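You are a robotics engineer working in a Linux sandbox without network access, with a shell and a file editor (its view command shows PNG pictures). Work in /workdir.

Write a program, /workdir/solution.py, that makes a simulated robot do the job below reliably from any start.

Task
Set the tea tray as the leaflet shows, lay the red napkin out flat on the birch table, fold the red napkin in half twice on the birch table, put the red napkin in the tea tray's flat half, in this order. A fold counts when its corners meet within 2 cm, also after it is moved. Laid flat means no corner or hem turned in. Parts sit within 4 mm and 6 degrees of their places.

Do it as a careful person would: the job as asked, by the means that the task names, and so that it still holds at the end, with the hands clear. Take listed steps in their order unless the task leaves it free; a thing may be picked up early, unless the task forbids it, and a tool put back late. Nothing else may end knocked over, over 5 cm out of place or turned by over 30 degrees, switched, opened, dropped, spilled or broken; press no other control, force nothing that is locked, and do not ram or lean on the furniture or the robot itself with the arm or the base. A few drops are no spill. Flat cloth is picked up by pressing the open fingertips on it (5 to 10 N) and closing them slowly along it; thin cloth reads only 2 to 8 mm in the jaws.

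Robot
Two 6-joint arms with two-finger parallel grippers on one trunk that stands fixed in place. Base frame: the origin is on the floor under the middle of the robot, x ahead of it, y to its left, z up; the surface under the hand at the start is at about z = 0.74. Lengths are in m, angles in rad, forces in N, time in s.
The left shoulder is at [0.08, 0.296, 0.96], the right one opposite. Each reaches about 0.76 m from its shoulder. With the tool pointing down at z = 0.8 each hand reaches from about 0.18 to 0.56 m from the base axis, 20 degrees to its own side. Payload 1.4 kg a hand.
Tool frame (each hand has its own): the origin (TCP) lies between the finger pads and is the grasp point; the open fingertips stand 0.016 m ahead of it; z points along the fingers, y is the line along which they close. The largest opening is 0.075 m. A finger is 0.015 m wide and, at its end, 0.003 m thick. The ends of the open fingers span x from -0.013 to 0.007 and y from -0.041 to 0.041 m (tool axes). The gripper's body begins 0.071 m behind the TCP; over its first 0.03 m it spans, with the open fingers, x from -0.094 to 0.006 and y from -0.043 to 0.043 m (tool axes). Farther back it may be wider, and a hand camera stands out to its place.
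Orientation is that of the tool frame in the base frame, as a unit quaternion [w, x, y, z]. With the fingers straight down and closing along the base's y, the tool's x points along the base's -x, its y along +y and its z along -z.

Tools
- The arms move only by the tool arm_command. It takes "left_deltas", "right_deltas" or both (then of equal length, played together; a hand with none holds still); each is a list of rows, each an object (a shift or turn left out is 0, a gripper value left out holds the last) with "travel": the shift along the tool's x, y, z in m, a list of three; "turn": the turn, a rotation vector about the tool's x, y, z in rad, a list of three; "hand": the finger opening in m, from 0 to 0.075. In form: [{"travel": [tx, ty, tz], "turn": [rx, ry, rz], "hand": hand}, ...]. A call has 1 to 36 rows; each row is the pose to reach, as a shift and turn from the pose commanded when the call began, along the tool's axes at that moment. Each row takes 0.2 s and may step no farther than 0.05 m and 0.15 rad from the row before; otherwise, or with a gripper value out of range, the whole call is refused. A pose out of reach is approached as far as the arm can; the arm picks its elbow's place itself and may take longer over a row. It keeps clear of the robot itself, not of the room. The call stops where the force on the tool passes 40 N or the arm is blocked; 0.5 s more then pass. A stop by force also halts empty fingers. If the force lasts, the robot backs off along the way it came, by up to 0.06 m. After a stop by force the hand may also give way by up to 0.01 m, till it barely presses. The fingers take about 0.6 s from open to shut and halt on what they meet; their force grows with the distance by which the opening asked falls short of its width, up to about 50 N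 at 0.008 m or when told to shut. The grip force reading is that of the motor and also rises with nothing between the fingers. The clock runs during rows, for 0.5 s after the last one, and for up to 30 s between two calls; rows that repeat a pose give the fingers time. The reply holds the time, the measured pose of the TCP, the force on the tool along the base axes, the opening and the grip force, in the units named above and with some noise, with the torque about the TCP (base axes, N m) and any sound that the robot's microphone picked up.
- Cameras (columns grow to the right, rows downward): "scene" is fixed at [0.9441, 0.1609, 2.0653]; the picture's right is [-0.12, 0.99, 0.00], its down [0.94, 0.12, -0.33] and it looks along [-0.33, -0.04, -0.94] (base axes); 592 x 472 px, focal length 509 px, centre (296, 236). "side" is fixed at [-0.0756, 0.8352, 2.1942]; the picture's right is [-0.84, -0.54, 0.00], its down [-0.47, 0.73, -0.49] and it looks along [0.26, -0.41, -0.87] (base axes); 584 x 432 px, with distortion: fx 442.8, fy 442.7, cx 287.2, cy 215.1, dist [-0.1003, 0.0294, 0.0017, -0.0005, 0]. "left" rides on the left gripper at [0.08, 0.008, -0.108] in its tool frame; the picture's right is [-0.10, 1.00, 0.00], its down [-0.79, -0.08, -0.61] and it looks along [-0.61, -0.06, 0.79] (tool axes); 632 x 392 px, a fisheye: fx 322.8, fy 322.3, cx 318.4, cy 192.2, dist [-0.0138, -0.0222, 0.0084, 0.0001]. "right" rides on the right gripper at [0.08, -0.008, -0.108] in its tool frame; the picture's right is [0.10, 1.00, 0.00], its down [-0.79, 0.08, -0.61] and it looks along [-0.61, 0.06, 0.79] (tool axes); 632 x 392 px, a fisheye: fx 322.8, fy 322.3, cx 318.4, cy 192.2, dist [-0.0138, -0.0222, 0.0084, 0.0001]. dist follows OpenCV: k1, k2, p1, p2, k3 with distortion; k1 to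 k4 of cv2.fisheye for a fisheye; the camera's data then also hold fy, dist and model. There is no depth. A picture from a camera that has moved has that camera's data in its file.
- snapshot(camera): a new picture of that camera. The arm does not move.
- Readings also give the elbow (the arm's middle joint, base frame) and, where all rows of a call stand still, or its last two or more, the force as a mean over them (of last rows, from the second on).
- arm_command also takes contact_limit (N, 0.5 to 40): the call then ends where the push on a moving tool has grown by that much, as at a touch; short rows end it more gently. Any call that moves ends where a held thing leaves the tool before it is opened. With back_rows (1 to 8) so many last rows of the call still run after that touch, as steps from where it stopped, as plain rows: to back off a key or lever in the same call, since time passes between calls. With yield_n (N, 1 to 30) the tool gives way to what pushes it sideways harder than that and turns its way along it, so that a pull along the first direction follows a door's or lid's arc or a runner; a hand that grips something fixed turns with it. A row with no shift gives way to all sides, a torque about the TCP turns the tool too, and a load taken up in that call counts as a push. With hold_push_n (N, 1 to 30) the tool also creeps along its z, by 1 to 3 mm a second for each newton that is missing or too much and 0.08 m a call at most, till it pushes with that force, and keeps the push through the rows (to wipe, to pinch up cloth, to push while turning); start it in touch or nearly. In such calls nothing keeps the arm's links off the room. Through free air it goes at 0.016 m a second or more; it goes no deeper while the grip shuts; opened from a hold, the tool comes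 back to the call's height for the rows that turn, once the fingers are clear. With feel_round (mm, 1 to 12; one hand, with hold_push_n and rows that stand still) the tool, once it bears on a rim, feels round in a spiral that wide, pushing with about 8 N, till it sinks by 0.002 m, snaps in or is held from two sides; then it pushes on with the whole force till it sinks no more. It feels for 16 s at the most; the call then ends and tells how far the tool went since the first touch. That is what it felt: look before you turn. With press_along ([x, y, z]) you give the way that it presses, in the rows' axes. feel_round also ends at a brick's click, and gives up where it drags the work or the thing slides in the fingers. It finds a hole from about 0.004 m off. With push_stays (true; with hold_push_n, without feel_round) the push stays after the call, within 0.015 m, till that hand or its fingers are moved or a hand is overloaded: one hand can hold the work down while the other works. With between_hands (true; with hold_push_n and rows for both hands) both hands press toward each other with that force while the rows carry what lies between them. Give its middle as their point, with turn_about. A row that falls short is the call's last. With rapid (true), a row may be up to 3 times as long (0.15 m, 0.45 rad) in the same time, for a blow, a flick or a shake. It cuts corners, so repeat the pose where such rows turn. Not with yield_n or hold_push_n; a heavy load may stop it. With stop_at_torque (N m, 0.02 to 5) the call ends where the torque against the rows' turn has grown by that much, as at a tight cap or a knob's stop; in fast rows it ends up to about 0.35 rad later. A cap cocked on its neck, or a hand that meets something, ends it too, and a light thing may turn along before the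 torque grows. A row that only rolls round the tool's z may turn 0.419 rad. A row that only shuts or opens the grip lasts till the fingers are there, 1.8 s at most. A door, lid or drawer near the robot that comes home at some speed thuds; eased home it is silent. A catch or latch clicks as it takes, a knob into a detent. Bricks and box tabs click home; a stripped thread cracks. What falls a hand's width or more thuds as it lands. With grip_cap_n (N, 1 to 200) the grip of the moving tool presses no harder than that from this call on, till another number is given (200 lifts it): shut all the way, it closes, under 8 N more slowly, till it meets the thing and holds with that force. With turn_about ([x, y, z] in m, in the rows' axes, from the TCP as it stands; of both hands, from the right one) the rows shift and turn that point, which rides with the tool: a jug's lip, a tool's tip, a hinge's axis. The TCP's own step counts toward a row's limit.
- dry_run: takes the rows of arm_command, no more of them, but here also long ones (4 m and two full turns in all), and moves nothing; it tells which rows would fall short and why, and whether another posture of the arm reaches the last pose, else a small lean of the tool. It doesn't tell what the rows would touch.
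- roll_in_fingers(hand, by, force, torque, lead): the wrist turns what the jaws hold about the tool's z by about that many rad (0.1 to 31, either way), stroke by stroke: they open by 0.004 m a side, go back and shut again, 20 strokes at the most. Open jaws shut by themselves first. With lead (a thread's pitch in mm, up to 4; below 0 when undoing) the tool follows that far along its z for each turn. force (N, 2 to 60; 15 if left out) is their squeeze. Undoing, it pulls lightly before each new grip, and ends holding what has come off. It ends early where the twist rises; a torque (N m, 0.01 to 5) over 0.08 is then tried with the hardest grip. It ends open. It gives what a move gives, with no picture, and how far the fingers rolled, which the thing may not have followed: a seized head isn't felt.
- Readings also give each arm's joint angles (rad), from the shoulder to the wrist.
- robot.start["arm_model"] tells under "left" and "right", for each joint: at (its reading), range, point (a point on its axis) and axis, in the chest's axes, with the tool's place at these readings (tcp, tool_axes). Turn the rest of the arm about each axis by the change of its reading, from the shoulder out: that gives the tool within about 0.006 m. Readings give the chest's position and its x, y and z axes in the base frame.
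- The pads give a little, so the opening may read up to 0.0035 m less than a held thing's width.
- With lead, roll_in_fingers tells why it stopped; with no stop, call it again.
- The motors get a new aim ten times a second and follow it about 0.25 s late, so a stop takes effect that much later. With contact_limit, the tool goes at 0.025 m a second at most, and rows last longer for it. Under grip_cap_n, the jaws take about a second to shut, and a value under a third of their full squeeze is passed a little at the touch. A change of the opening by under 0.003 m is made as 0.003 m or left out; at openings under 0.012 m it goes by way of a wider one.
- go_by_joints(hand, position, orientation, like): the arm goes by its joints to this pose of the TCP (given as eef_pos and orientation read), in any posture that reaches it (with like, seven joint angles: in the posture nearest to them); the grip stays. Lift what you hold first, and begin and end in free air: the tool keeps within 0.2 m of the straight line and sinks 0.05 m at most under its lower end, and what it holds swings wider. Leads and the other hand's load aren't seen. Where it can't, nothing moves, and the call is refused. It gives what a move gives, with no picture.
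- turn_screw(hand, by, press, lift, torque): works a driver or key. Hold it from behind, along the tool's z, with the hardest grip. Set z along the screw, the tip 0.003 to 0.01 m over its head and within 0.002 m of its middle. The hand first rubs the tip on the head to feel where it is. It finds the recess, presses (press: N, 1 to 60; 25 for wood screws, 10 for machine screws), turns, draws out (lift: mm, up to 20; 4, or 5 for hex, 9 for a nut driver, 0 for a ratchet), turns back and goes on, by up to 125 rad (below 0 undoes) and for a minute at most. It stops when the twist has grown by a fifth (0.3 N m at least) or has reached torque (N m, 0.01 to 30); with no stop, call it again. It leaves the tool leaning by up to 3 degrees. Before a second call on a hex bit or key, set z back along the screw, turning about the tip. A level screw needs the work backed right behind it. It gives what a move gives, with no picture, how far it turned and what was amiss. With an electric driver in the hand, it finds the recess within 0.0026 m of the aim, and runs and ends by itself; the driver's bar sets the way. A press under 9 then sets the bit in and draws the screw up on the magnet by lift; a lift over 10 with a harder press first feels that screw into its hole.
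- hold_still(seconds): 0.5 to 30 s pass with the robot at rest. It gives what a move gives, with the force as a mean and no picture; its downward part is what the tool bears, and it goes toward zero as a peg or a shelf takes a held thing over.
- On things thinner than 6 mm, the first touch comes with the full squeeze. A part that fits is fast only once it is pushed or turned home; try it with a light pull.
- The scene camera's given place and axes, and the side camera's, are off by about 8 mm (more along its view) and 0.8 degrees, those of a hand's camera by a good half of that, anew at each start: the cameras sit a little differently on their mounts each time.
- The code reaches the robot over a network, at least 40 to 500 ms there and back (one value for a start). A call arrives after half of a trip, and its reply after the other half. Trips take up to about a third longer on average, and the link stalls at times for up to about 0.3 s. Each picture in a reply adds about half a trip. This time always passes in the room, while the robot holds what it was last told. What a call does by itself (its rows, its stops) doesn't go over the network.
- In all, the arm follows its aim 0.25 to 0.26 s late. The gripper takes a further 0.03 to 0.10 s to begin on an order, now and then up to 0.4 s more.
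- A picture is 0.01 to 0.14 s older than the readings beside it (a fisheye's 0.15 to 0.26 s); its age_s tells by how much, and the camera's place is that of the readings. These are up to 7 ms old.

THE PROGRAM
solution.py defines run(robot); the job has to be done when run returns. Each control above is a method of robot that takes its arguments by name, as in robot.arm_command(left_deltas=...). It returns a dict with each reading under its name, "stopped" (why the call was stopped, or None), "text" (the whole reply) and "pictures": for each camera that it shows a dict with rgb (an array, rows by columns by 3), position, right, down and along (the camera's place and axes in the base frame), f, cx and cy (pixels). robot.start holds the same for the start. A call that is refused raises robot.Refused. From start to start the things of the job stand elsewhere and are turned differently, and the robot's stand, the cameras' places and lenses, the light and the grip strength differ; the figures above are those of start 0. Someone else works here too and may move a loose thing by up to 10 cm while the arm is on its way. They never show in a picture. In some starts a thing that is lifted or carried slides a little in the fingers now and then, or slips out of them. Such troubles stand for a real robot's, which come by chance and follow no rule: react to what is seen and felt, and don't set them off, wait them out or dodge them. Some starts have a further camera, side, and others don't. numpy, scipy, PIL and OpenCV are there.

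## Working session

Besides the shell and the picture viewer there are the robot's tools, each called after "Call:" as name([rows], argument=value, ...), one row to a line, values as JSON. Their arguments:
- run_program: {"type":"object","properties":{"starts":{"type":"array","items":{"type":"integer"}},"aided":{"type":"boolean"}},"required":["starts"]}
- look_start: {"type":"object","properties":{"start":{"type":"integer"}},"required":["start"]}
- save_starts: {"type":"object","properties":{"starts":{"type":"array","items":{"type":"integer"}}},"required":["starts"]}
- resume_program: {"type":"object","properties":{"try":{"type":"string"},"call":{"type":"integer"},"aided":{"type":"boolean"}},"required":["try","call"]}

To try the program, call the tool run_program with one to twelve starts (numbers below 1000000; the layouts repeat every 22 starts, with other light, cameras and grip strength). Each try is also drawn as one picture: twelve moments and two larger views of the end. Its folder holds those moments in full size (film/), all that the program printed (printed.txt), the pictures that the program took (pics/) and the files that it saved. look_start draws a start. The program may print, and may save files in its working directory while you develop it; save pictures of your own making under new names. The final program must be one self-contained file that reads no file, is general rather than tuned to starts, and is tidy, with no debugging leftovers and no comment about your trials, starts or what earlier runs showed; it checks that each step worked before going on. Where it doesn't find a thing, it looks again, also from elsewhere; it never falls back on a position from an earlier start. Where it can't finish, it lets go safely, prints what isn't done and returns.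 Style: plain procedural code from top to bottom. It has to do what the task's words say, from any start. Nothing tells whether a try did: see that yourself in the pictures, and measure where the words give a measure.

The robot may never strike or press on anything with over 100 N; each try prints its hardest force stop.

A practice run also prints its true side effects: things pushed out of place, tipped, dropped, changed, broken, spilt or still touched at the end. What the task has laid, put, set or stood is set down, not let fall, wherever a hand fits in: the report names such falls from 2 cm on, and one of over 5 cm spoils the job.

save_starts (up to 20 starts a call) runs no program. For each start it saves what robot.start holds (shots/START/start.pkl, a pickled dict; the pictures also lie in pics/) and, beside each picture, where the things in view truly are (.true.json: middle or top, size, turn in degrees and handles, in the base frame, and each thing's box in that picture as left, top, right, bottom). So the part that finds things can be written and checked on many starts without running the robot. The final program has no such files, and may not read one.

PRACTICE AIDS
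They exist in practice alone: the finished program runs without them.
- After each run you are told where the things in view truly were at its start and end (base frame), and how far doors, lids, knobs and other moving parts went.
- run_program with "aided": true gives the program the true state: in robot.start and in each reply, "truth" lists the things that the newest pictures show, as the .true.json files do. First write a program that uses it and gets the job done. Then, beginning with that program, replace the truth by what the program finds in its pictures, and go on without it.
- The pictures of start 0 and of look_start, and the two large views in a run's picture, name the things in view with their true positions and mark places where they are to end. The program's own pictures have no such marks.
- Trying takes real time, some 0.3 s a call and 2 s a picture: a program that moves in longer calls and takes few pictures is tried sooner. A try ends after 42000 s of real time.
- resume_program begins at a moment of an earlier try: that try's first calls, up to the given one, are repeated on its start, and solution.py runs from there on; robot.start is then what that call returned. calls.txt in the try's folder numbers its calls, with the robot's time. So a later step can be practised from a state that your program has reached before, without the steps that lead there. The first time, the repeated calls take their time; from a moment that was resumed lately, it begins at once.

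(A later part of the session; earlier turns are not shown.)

```bash
cd /workdir && ls && wc -l src/*.py
```

```text
ba.py
ba2.py
ba3.py
ba4.py
ba5.py
build.py
cams.pkl
cl.py
corr.pkl
cs.py
dg.sh
dv.py
edit.py
exp
fing.py
flats.pkl
ims.pkl
kin.py
lib.py
lib_old.py
o1.txt
o2.txt
old_d_parts.py
old_e_cloth.py
pics
pl.py
ps.py
runs
shots
solution.py
src
src_bak10
src_bak12
src_bak13
src_bak14
src_bak5
src_bak6
src_bak7
src_bak8
src_bak9
src_dev.py
start0
t1.py
t10.py
t11.py
t12.py
t13.py
t14.py
t15.py
t16.py
t17.py
t18.py
t19.py
t2.py
t20.py
t21.py
t22.py
t23.py
t24.py
t25.py
t26.py
t27.py
t28.py
t29.py
t3.py
t30.py
t31.py
t32.py
t33.py
t34.py
t35.py
t36.py
t37.py
t38.py
t39.py
t4.py
t40.py
t41.py
t42.py
t43.py
t44.py
t45.py
t46.py
t47.py
t48.py
t49.py
t5.py
t50.py
t51.py
t52.py
t53.py
t54.py
t55.py
t56.py
t57.py
t58.py
t59.py
t6.py
t60.py
t61.py
t62.py
t63.py
t64.py
t65.py
t66.py
t67.py
t68.py
t69.py
t7.py
t70.py
t71.py
t72.py
t73.py
t74.py
t75.py
t76.py
t8.py
t9.py
tl.py
v
vis.py
   280 src/a_base.py
   272 src/b_vision.py
   246 src/c_room.py
   590 src/d_parts.py
   152 src/e_cloth.py
   386 src/f_hands.py
   228 src/g_lay.py
   199 src/h_fold.py
   132 src/z_run.py
  2485 total
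```

```bash
cd /workdir && cat src/f_hands.py
```

```text
# ---------------------------------------------------------------- planning moves with cloth

PINCH = 0.055                              # the opening from which a pleat is taken up
STROKE = 0.004                             # the opening with which cloth is stroked
STIFFNESS = np.array([340, 350, 350, 35, 18, 12])       # of the joints, in N m per rad
GIVE = 0.00015                             # of the links, in m per N


def fingertips(spot, azimuth, lean, level=0.0):
    """The tool's pose when its fingertips are `level` over a spot of the table."""
    axes = tool(azimuth, lean)
    return pose((spot[0], spot[1], TABLE_Z + level) - axes @ (np.clip(0.04 * lean, -0.006, 0.007), 0, TIP), axes)


TURNS, LEANS = (values.ravel() * DEG for values in np.meshgrid(np.arange(0, 360, 15), np.r_[-30:41:10, 48]))
SLIDING = 2 * np.maximum(np.abs(LEANS) - 12 * DEG, 0) ** 2       # the fault of fingers that slide as they press
BODY_POINTS = np.vstack([HAND_POINTS[HAND_POINTS[:, 2] < -0.02], box_corners((-0.08, -0.005), (-0.035, 0.035), (-0.2,))])
# Balls (x, y, z, radius) that hold a hand and its camera.
HAND_BALLS = np.vstack([(-0.003, 0, 0.002, 0.016), (-0.012, 0, -0.025, 0.025), (-0.028, 0, -0.052, 0.033),
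                        np.c_[box_corners((-0.022, -0.066), (-0.018, 0.018), (-0.095,)), [0.032] * 4],
                        (-0.044, 0, -0.13, 0.045), (0.025, 0, -0.12, 0.015), (0.05, 0, -0.12, 0.015), (0.088, 0, -0.118, 0.025)])


def arm_balls(w, hand, frames):
    """Balls that hold an arm from its elbow on, for each of many tool poses: their middles and radii."""
    arm = w["arms"][hand]
    swing, lift, elbow, bend = solve_joints(arm, frames).T[:4, :, None]
    out, pitch = np.c_[toward(arm["signs"][0] * swing[:, 0]), 0 * swing], bend + lift + elbow - np.pi / 2
    wrist = at_each(frames, arm["wrist"][None])[:, 0]
    knuckle = wrist - arm["link"] * (np.cos(pitch) * out - np.sin(pitch) * UP)
    elbow = (arm["base"] + arm["shoulder"][0] * out + arm["shoulder"][2] * UP
             + arm["upper"] * (np.sin(lift) * out + np.cos(lift) * UP))
    links = np.concatenate([np.linspace(elbow, knuckle, 6, axis=1), np.linspace(wrist, knuckle, 2, False, axis=1)], 1)
    return np.concatenate([links, at_each(frames, HAND_BALLS[:, :3])], 1), np.r_[[0.048] * 8, HAND_BALLS[:, 3]]


def apart_marks(w, frames):
    """Marks for how far the arms keep apart, with each of the left one's tool poses and each of the right one's."""
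    (left, radii), (right, _) = (arm_balls(w, hand, np.array(frames[hand])) for hand in HANDS)
    gaps = cdist(left.reshape(-1, 3), right.reshape(-1, 3)).reshape(len(left), len(radii), len(right), len(radii))
    return ((gaps - radii).min(3) - radii[:, None]).min(1) / 0.025 - 0.7


def pose_marks(w, hand, frames):
    """Marks for tool poses: 1 where the arm is well within its range and clear of things, below 0 where it isn't."""
    points = at_each(frames, BODY_POINTS)
    x, y, z = np.moveaxis(apply(inverse(on_table(w["places"]["table"])), points), -1, 0)
    leaflet, bench = np.max([-x, -0.18 - y, z - 0.28], 0).min(-1), np.maximum(y + TABLE[1] + 0.08, z - 0.2).min(-1)
    gaps = np.min([clearance(w, points), plate_clearance(points), leaflet, bench], 0)
    return np.minimum(np.minimum(joint_room(w, hand, frames) / 0.12, gaps / 0.012), 1)


TIP_POSES = np.array([fingertips((0, 0), turn + np.pi / 2, lean, -TABLE_Z) for turn, lean in zip(TURNS, LEANS)])


def tool_choices(w, hand, spot, closing=0.0, level=0.0, roll=(0, 0, 0), which=slice(None)):
    """Poses with the fingertips on a spot, for each lean and each turn from a closing direction; and their marks."""
    frames = pose(np.r_[spot, TABLE_Z + level], rot(roll) @ rot(closing * UP)) @ TIP_POSES[which]
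    return frames, pose_marks(w, hand, frames) - 0.3 * LEANS[which] ** 2


def stances(w, spots, closings, faults, level=0.0, roll=(0, 0, 0)):
    """The likeliest of each hand's tool choices, given their faults: indices, poses, and a mark for each pair.

    A hand with no spot stays where it is.
    """
    indices, frames, marks = {}, {}, {}
    for hand in HANDS:
        indices[hand], frames[hand], marks[hand] = np.zeros(1, int), aim(w, hand)[None], np.ones(1)
        if hand in spots:
            which = np.flatnonzero(faults[hand] < 1)
            poses, worth = tool_choices(w, hand, spots[hand], closings[hand], level, roll, which)
            best = np.argsort(faults[hand][which] - worth)[:max(1, min(40, np.sum(worth > 0)))]
            indices[hand], frames[hand], marks[hand] = which[best], poses[best], worth[best]
    return indices, frames, np.minimum(np.minimum.outer(marks["left"], marks["right"]), apart_marks(w, frames))


def reaching(w, hand, target):
    """A pose in the air, with the fingers pointed farther outward if the arm needs that."""
    tip = apply(target, UP * TIP)
    axis = unit(np.cross(tip - w["arms"][hand]["base"], UP))
    pitches = np.arange(0, 80, 5) * DEG
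    poses = np.tile(pose(-tip) @ target, (len(pitches), 1, 1))
    poses[:, :3] = Rotation.from_rotvec(pitches[:, None] * axis).as_matrix() @ poses[:, :3]
    poses[:, :3, 3] += tip
    return poses[(pose_marks(w, hand, poses) - 0.5 * pitches).argmax()]


def routes_of(w, starts, ends, turn, trail, steps):
    """Poses that take the hands from `starts` to `ends`, turning round each other by `turn`.

    A step is the share of the way, a shift along `trail` and a rise.
    """
    first, last = (np.mean([frame[:3, 3] for frame in frames.values()], 0) for frames in (starts, ends))
    return {hand: [starts[hand]] + [reaching(
        w, hand, pose(first + share * (last - first) + np.r_[ahead * trail, up], rot(share * turn * UP))
        @ between(pose(-first) @ starts[hand], inverse(pose(last, rot(turn * UP))) @ ends[hand], share))
        for share, ahead, up in steps] for hand in starts}


def route_mark(w, routes):
    """A mark for moving one or both hands through their lists of poses."""
    count = max(map(len, routes.values()))
    apart_mark = np.diag(apart_marks(w, {hand: routes.get(hand, [aim(w, hand)] * count) for hand in HANDS})).min()
    return min(apart_mark, *(pose_marks(w, hand, np.array(route)).min() for hand, route in routes.items()))


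def plan_carry(w, spots, closings, choices, strictness, level=0.008, swings=(0, 0)):
    """The best way to take cloth at `spots` (one per hand) and bring it to one of `choices`.

    A choice is its worth, the hands' spots and closing directions at the end, the cloth's turn, the direction in
    which it trails, the rotation vector by which the fingers are then tilted, and the steps of the route.
    `strictness` weighs the left and the right hand's keeping to their closing directions, not twisting the cloth,
    and swinging it in its own plane by no other angles than `swings` (to the left). Returns a mark and the routes.
    """
    askew = {hand: weight * wrapped(TURNS, np.pi) ** 2 + SLIDING for hand, weight in zip(HANDS, strictness)}
    twisted = {hand: strictness[2] * wrapped(TURNS - TURNS[:, None]) ** 2
               + strictness[3] * ((LEANS - LEANS[:, None]) * np.cos(TURNS) - swing) ** 2 for hand, swing in zip(HANDS, swings)}
    taken, firsts, taking = stances(w, spots, closings, askew)
    pairs = np.argwhere(taking > 0)
    best = (-np.inf, None)
    for worth, ends, directions, turn, trail, tilt, steps in sorted(choices, key=lambda choice: -choice[0]):
        if not len(pairs) or worth + taking.max() <= best[0]:
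            break
        faults = {hand: (hand in spots) * (askew[hand][:, None] + twisted[hand])[taken[hand]] for hand in HANDS}
        laid, lasts, laying = stances(w, ends, directions, {hand: faults[hand].min(0) for hand in ends}, level, tilt)
        left, right = (faults[hand][:, laid[hand]][pairs[:, side]] for side, hand in enumerate(HANDS))
        worths = worth - (left[:, :, None] + right[:, None]) / 2
        hopes = worths + np.minimum(taking[taking > 0][:, None, None], np.where(laying > 0, laying, -np.inf))
        for _ in range(3):
            pair, *last = where = np.unravel_index(hopes.argmax(), hopes.shape)
            if hopes[where] <= best[0]:
                break
            routes = routes_of(w, *({hand: frames[hand][picks[HANDS.index(hand)]] for hand in spots}
                                    for frames, picks in ((firsts, pairs[pair]), (lasts, last))), turn, trail, steps)
            mark = route_mark(w, routes)
            if mark > 0 and min(hopes[where], worths[where] + mark) > best[0]:
                best = (min(hopes[where], worths[where] + mark), routes)
            alike = [abs(wrapped(TURNS[taken[hand][pairs[:, side]]] - TURNS[taken[hand][pairs[pair, side]]])) < 0.8
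                     for side, hand in enumerate(HANDS)]
            hopes[alike[0] & alike[1]] = -np.inf
    return best


def plan_slide(w, paths, closings=None):
    """The best routes for sliding fingertips through lists of spots on the table, and a mark for them.

    `closings` gives the direction in which the fingers are to close at each spot.
    """
    count, frames, marks = max(map(len, paths.values())), {}, {}
    faults = SLIDING / 2 + 0.1 * LEANS ** 2 + bool(closings) * wrapped(TURNS, np.pi) ** 2
    for hand in HANDS:
        frames[hand], marks[hand] = np.tile(aim(w, hand), (count, 1, 1, 1)), np.ones(1)
        if hand in paths:
            poses, worths = zip(*(tool_choices(w, hand, *stop) for stop in zip(paths[hand], closings or [0] * count)))
            worth = np.min(worths, 0)
            worth = np.where(worth > -0.1, 0.1 * worth + np.minimum(worth, 0.5) - faults, -np.inf)
            best = np.argsort(-worth)[:60]
            frames[hand], marks[hand] = np.array(poses)[:, best], worth[best]
    gaps = np.min([apart_marks(w, {hand: frames[hand][stop] for hand in HANDS}) for stop in range(count)], 0)
    pairs = np.minimum(np.where(gaps > 0, gaps, -np.inf), np.minimum.outer(*marks.values())) + 0.01 * np.add.outer(*marks.values())
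    picks = dict(zip(HANDS, np.unravel_index(pairs.argmax(), pairs.shape)))
    return pairs.max(), {hand: list(frames[hand][:, picks[hand]]) for hand in paths}


def go_high(w, targets, width, level=TRAVEL_Z):
    """Take hands to their poses by the high route: together, or one by one where they might meet. True if they are there."""
    for way in ((1, 0, 0), (0, 1, 0.5), (1, 1, 1), None):
        routes = {hand: high_route(w, hand, target, level) for hand, target in targets.items()}
        turns = [list(routes)]
        if len(routes) > 1:
            marks = np.minimum(apart_marks(w, {hand: [aim(w, hand)] + routes[hand] for hand in HANDS}), 2)
            orders = [np.diag(marks), np.r_[marks[:, 0], marks[-1]], np.r_[marks[0], marks[:, -1]]]
            turns = [turns, [["left"], ["right"]], [["right"], ["left"]]][np.argmax([order.mean() for order in orders])]
        if all([move_hands(w, {hand: routes[hand] for hand in turn}, grips={hand: width for hand in turn}, rest=1)
                for turn in turns]):
            return True
        for hand in targets if way else ():
            outward = np.multiply(way, (1, np.sign(w["arms"][hand]["base"][1]), 1))
            move(w, hand, shifted(aim(w, hand), 0.04 * outward), speed=0.08)
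    return False


# ---------------------------------------------------------------- handling cloth

def settle(w, hands=HANDS):
    come_to_rest(w)
    w["commanded"].update({hand: read_pose(w, hand) for hand in hands})


def tip_of(frame):
    return apply(frame, UP * TIP)


def has_cloth(w, hand):
    return 0.0009 < opening(w, hand) < 0.02


def cloth_shift(w, view, red, spot):
    """How far the cloth round a spot lies from where a map has it, as a picture shows it; also how well that fits."""
    xs, ys = map_axes(w)
    row, column = int((spot[0] - xs[0]) / CELL), int((spot[1] - ys[0]) / CELL)
    seen = np.pad(red_map(w, view), 100)[row + 60:row + 141, column + 60:column + 141]
    known = np.pad(red, 100)[row + 35:row + 166, column + 35:column + 166]
    fits = cv2.matchTemplate(known, seen, cv2.TM_CCORR) / max(1, np.abs(seen).sum())
    shifts = -grid((25 * CELL, CELL), (25 * CELL, CELL))
    best = np.argmax(fits.ravel() - np.linalg.norm(shifts, axis=1))
    return shifts[best], fits.ravel()[best]


def hover(w, targets, red, width, smooth=False):
    """Bring the fingertips over their poses on the cloth. Returns the poses as corrected by a look, or None if the
    cloth isn't as the map has it. A `smooth` napkin's outline tells each hand exactly where it is."""
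    if not go_high(w, {hand: shifted(target, 0.06 * UP) for hand, target in targets.items()}, width):
        return None
    come_to_rest(w)
    if smooth and has_moved(w, red):
        return None
    targets, hems = dict(targets), hems_of(napkin_outline(w, red))
    for hand, target in targets.items():
        view = look(w, hand, *[hems] * smooth)
        shift, fits = cloth_shift(w, view, red, tip_of(target))
        print("  cloth shift", hand, np.round(shift * 1000), round(float(fits), 2))  #DBG
        if fits < 0.7:
            return None
        targets[hand] = target if smooth else shifted(target, np.r_[shift, 0])
    for level in (0.025, 0.011)[:1 + smooth]:
        if not move_hands(w, {hand: [shifted(target, level * UP)] for hand, target in targets.items()}, 0.04):
            return None
        settle(w, targets)
    return targets


def has_moved(w, red):
    """Whether the napkin now shows where a map has none of it."""
    fresh = (red_map(w, take(w, w["fixed"][0])) > 0) & (cv2.dilate(red, np.ones((7, 7), np.uint8)) < 0)
    print("  fresh red", fresh.sum() * CELL ** 2 * 1e4)  #DBG
    return fresh.sum() * CELL ** 2 > 0.0008


def pressing(w, hand, frame, force):
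    """The pose to ask for so that fingertips that touch the table in a pose press straight down on it."""
    arm = w["arms"][hand]
    q = solve_joints(arm, frame)
    heights = np.array([tip_of(forward(arm, q + step)[0])[2] for step in 1e-4 * np.eye(7, 6)])
    bent = forward(arm, q - force * (heights[:6] - heights[6]) / 1e-4 / STIFFNESS)[0]
    return shifted(bent @ inverse(forward(arm, q)[0]) @ frame, -GIVE * force * UP)


def press(w, targets, force):
    """Press fingertips on the cloth, from just over it, both alike. Returns the poses in which they touch it."""
    touching, aims = dict(targets), dict(targets)
    print("  above", {hand[0]: np.round((tip_of(hand_pose(w, hand)) - tip_of(targets[hand])) * 1000, 1) for hand in targets})  #DBG
    for push in (force / 2, force, force):
        move_hands(w, {hand: [pressing(w, hand, frame, push)] for hand, frame in aims.items()}, 0.03, rest=2)
        for hand, frame in touching.items():
            now, tip = hand_pose(w, hand), tip_of(aims[hand])
            off = tip_of(now) - tip_of(frame)
            rise, levelling = (off[2] + GIVE * push) * UP, rot(0.7 * now[2, 1] * np.cross(UP, now[:3, 1]))
            touching[hand] = shifted(frame, rise)
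            aims[hand] = pose(tip + rise - off * (0.7, 0.7, 0), levelling) @ shifted(aims[hand], -tip)
        print("  press", {hand[0]: (np.round((tip_of(hand_pose(w, hand)) - tip_of(targets[hand])) * 1000, 1), w["reading"][hand + "_ft_force"][2], round(float(np.arcsin(hand_pose(w, hand)[2, 1]) / DEG), 1)) for hand in targets})  #DBG
    return touching


def pinch(w, targets, force):
    """Press open fingertips on the cloth and close them slowly along it. Returns each hand's pressing pose and its
    opening before."""
    touching = press(w, targets, force)
    pressed = {hand: (aim(w, hand), opening(w, hand)) for hand in targets}
    for share in np.r_[np.linspace(0, 1, 8)[1:], 1]:
        play(w, {hand: [frame] for hand, (frame, _) in pressed.items()},
             {hand: (1 - share) * width for hand, (_, width) in pressed.items()}, grip_cap_n=200)
    print("  pinch", {hand[0]: (opening(w, hand), np.round((tip_of(hand_pose(w, hand)) - tip_of(touching[hand])) * 1000, 1)) for hand in touching})  #DBG
    move_hands(w, {hand: [shifted(frame, 0.003 * UP)] for hand, frame in touching.items()}, 0.05)
    return pressed


def unpinch(w, pressed):
    """Let pleats go by opening the fingers while they press on them, which spreads them out again."""
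    pressed = {hand: pressed[hand] for hand in pressed if has_cloth(w, hand)}
    if pressed:
        shares = np.r_[0, np.linspace(0, 1, 8)]
        move_hands(w, {hand: [frame] for hand, (frame, _) in pressed.items()}, 0.03)
        play(w, {hand: [frame] * len(shares) for hand, (frame, _) in pressed.items()},
             {hand: shares * width for hand, (_, width) in pressed.items()})
        move_hands(w, {hand: [shifted(hand_pose(w, hand), 0.008 * UP)] for hand in pressed}, 0.05)


def withdraw(w, hands, width=0.02):
    """Open the fingers a little and draw them back from the cloth."""
    play(w, {hand: [aim(w, hand)] * 2 for hand in hands}, {hand: max(width, opening(w, hand)) for hand in hands})
    routes = {}
    for hand in hands:
        ways = unit(np.linspace(-aim(w, hand)[:3, 2], UP + (0.4, 0, 0), 6))
        frames = near_poses(aim(w, hand), 0.05 * ways)
        routes[hand] = [frames[np.argmax(np.minimum(pose_marks(w, hand, frames), 0.5) - 0.02 * np.arange(6))]]
    move_hands(w, routes, speed=0.06)
    settle(w, hands)


def let_down(w, hands, trail, width=0.04):
    """Let go of a crease: the finger on the side where the cloth trails stays, the other one moves away over the table."""
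    shares, paths = np.linspace(0, 1, 6)[1:], {}
    for hand in hands:
        closing = aim(w, hand)[:3, 1]
        away = np.r_[-np.sign(closing[:2] @ trail) * closing[:2], abs(closing[2])]
        paths[hand] = [shifted(aim(w, hand), share * width / 2 * away) for share in shares]
    play(w, paths, {hand: shares * width for hand in hands})
    withdraw(w, hands)


def take_cloth(w, red, routes, force, width=PINCH, smooth=False):
    """Pinch the cloth where the routes begin. True if each hand holds it; else it is left lying."""
    targets = hover(w, {hand: route[0] for hand, route in routes.items()}, red, width, smooth)
    if targets is None:
        return False
    pressed = pinch(w, targets, force)
    if holding(w, routes):
        return True
    unpinch(w, pressed)
    withdraw(w, list(routes))
    return False


def slide(w, red, options, closings=None):
    """Press fingertips on the cloth and slide it along the table. Of the `options`, each a list of spots per hand,
    an early one that is well within reach is taken. With `closings` the fingers are open. True if it was done."""
    plans = [plan_slide(w, paths, closings) for paths in options]
    mark, routes = plans[np.argmax([plan[0] - 0.03 * rank for rank, plan in enumerate(plans)])]
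    print("  slide", round(mark, 2), describe(routes), {h[0]: np.round(table_coords(w, [apply(p, UP * TIP)[:2] for p in r]), 2).tolist() for h, r in routes.items()})  #DBG
    width = OPEN if closings else STROKE
    targets = mark > -np.inf and hover(w, {hand: route[0] for hand, route in routes.items()}, red, width)
    if not targets or not move_hands(w, {hand: [shifted(targets[hand], 0.006 * UP)] for hand in routes}, 0.04):
        return False
    for hand, route in routes.items():
        lagging = route[:-1] + [shifted(route[-1], 0.01 * unit(route[-1][:3, 3] - route[-2][:3, 3]))]
        routes[hand] = [shifted(step, (aim(w, hand) - route[0])[:3, 3]) for step in lagging]
    length = sum(max(apart(*route[leg:leg + 2])[0] for route in routes.values()) for leg in range(len(lagging) - 1))
    paths = rows_along(routes, max(0.04, length / 5))
    done = play(w, {hand: routes[hand][:1] * 7 + path[:29] for hand, path in paths.items()}, hold_push_n=3)
    withdraw(w, list(routes), width)
    return done


def span(w, where):
    return np.subtract(*(apply(where(w, hand), UP * TIP) for hand in HANDS))


def pull_taut(w, routes, lag):
    """Part the hands till the cloth holds them back by `lag`; returns the routes, kept that far apart."""
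    settle(w)
    for _ in range(7):
        step = 0.007 * unit(span(w, aim))
        move_hands(w, {hand: [shifted(aim(w, hand), side * step)] for hand, side in zip(HANDS, (1, -1))}, 0.05, rest=3)
        if np.linalg.norm(span(w, aim)) - np.linalg.norm(span(w, hand_pose)) > lag or not holding(w, HANDS):
            break
    planned = np.subtract(*(apply(routes[hand][-1], UP * TIP) for hand in HANDS))
    step = (unit(planned) * np.linalg.norm(span(w, aim)) - planned) / 2
    print("  taut", _, np.round(np.linalg.norm([span(w, aim), span(w, hand_pose), planned], axis=1) * 1000))  #DBG
    return {hand: [shifted(frame, side * step) for frame in routes[hand]] for hand, side in zip(HANDS, (1, -1))}


def holding(w, hands):
    return all(has_cloth(w, hand) for hand in hands)


def carry(w, routes, speed, lag=0):
    """Follow routes with the cloth, pulling it taut at their highest step. True if it was held all the way.

    If it slips from one hand, the other still lays it down.
    """
    top = 1 + max(range(len(routes["left" if "left" in routes else "right"])),
                  key=lambda index: round(min(apply(route[index], UP * TIP)[2] for route in routes.values()), 2) + index * 1e-4)
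    done = move_hands(w, {hand: route[1:top] for hand, route in routes.items()}, speed, rest=2)
    routes = {hand: route[top:] for hand, route in routes.items()}
    if lag and holding(w, routes):
        routes = pull_taut(w, routes, lag)
    shot(w, "hang", list(routes))  #DBG
    for _ in range(3):
        if move_hands(w, routes, 0.8 * speed, rest=2):
            return done and holding(w, routes)
        done, routes = False, {hand: route[-1:] for hand, route in routes.items()}
    return False
```

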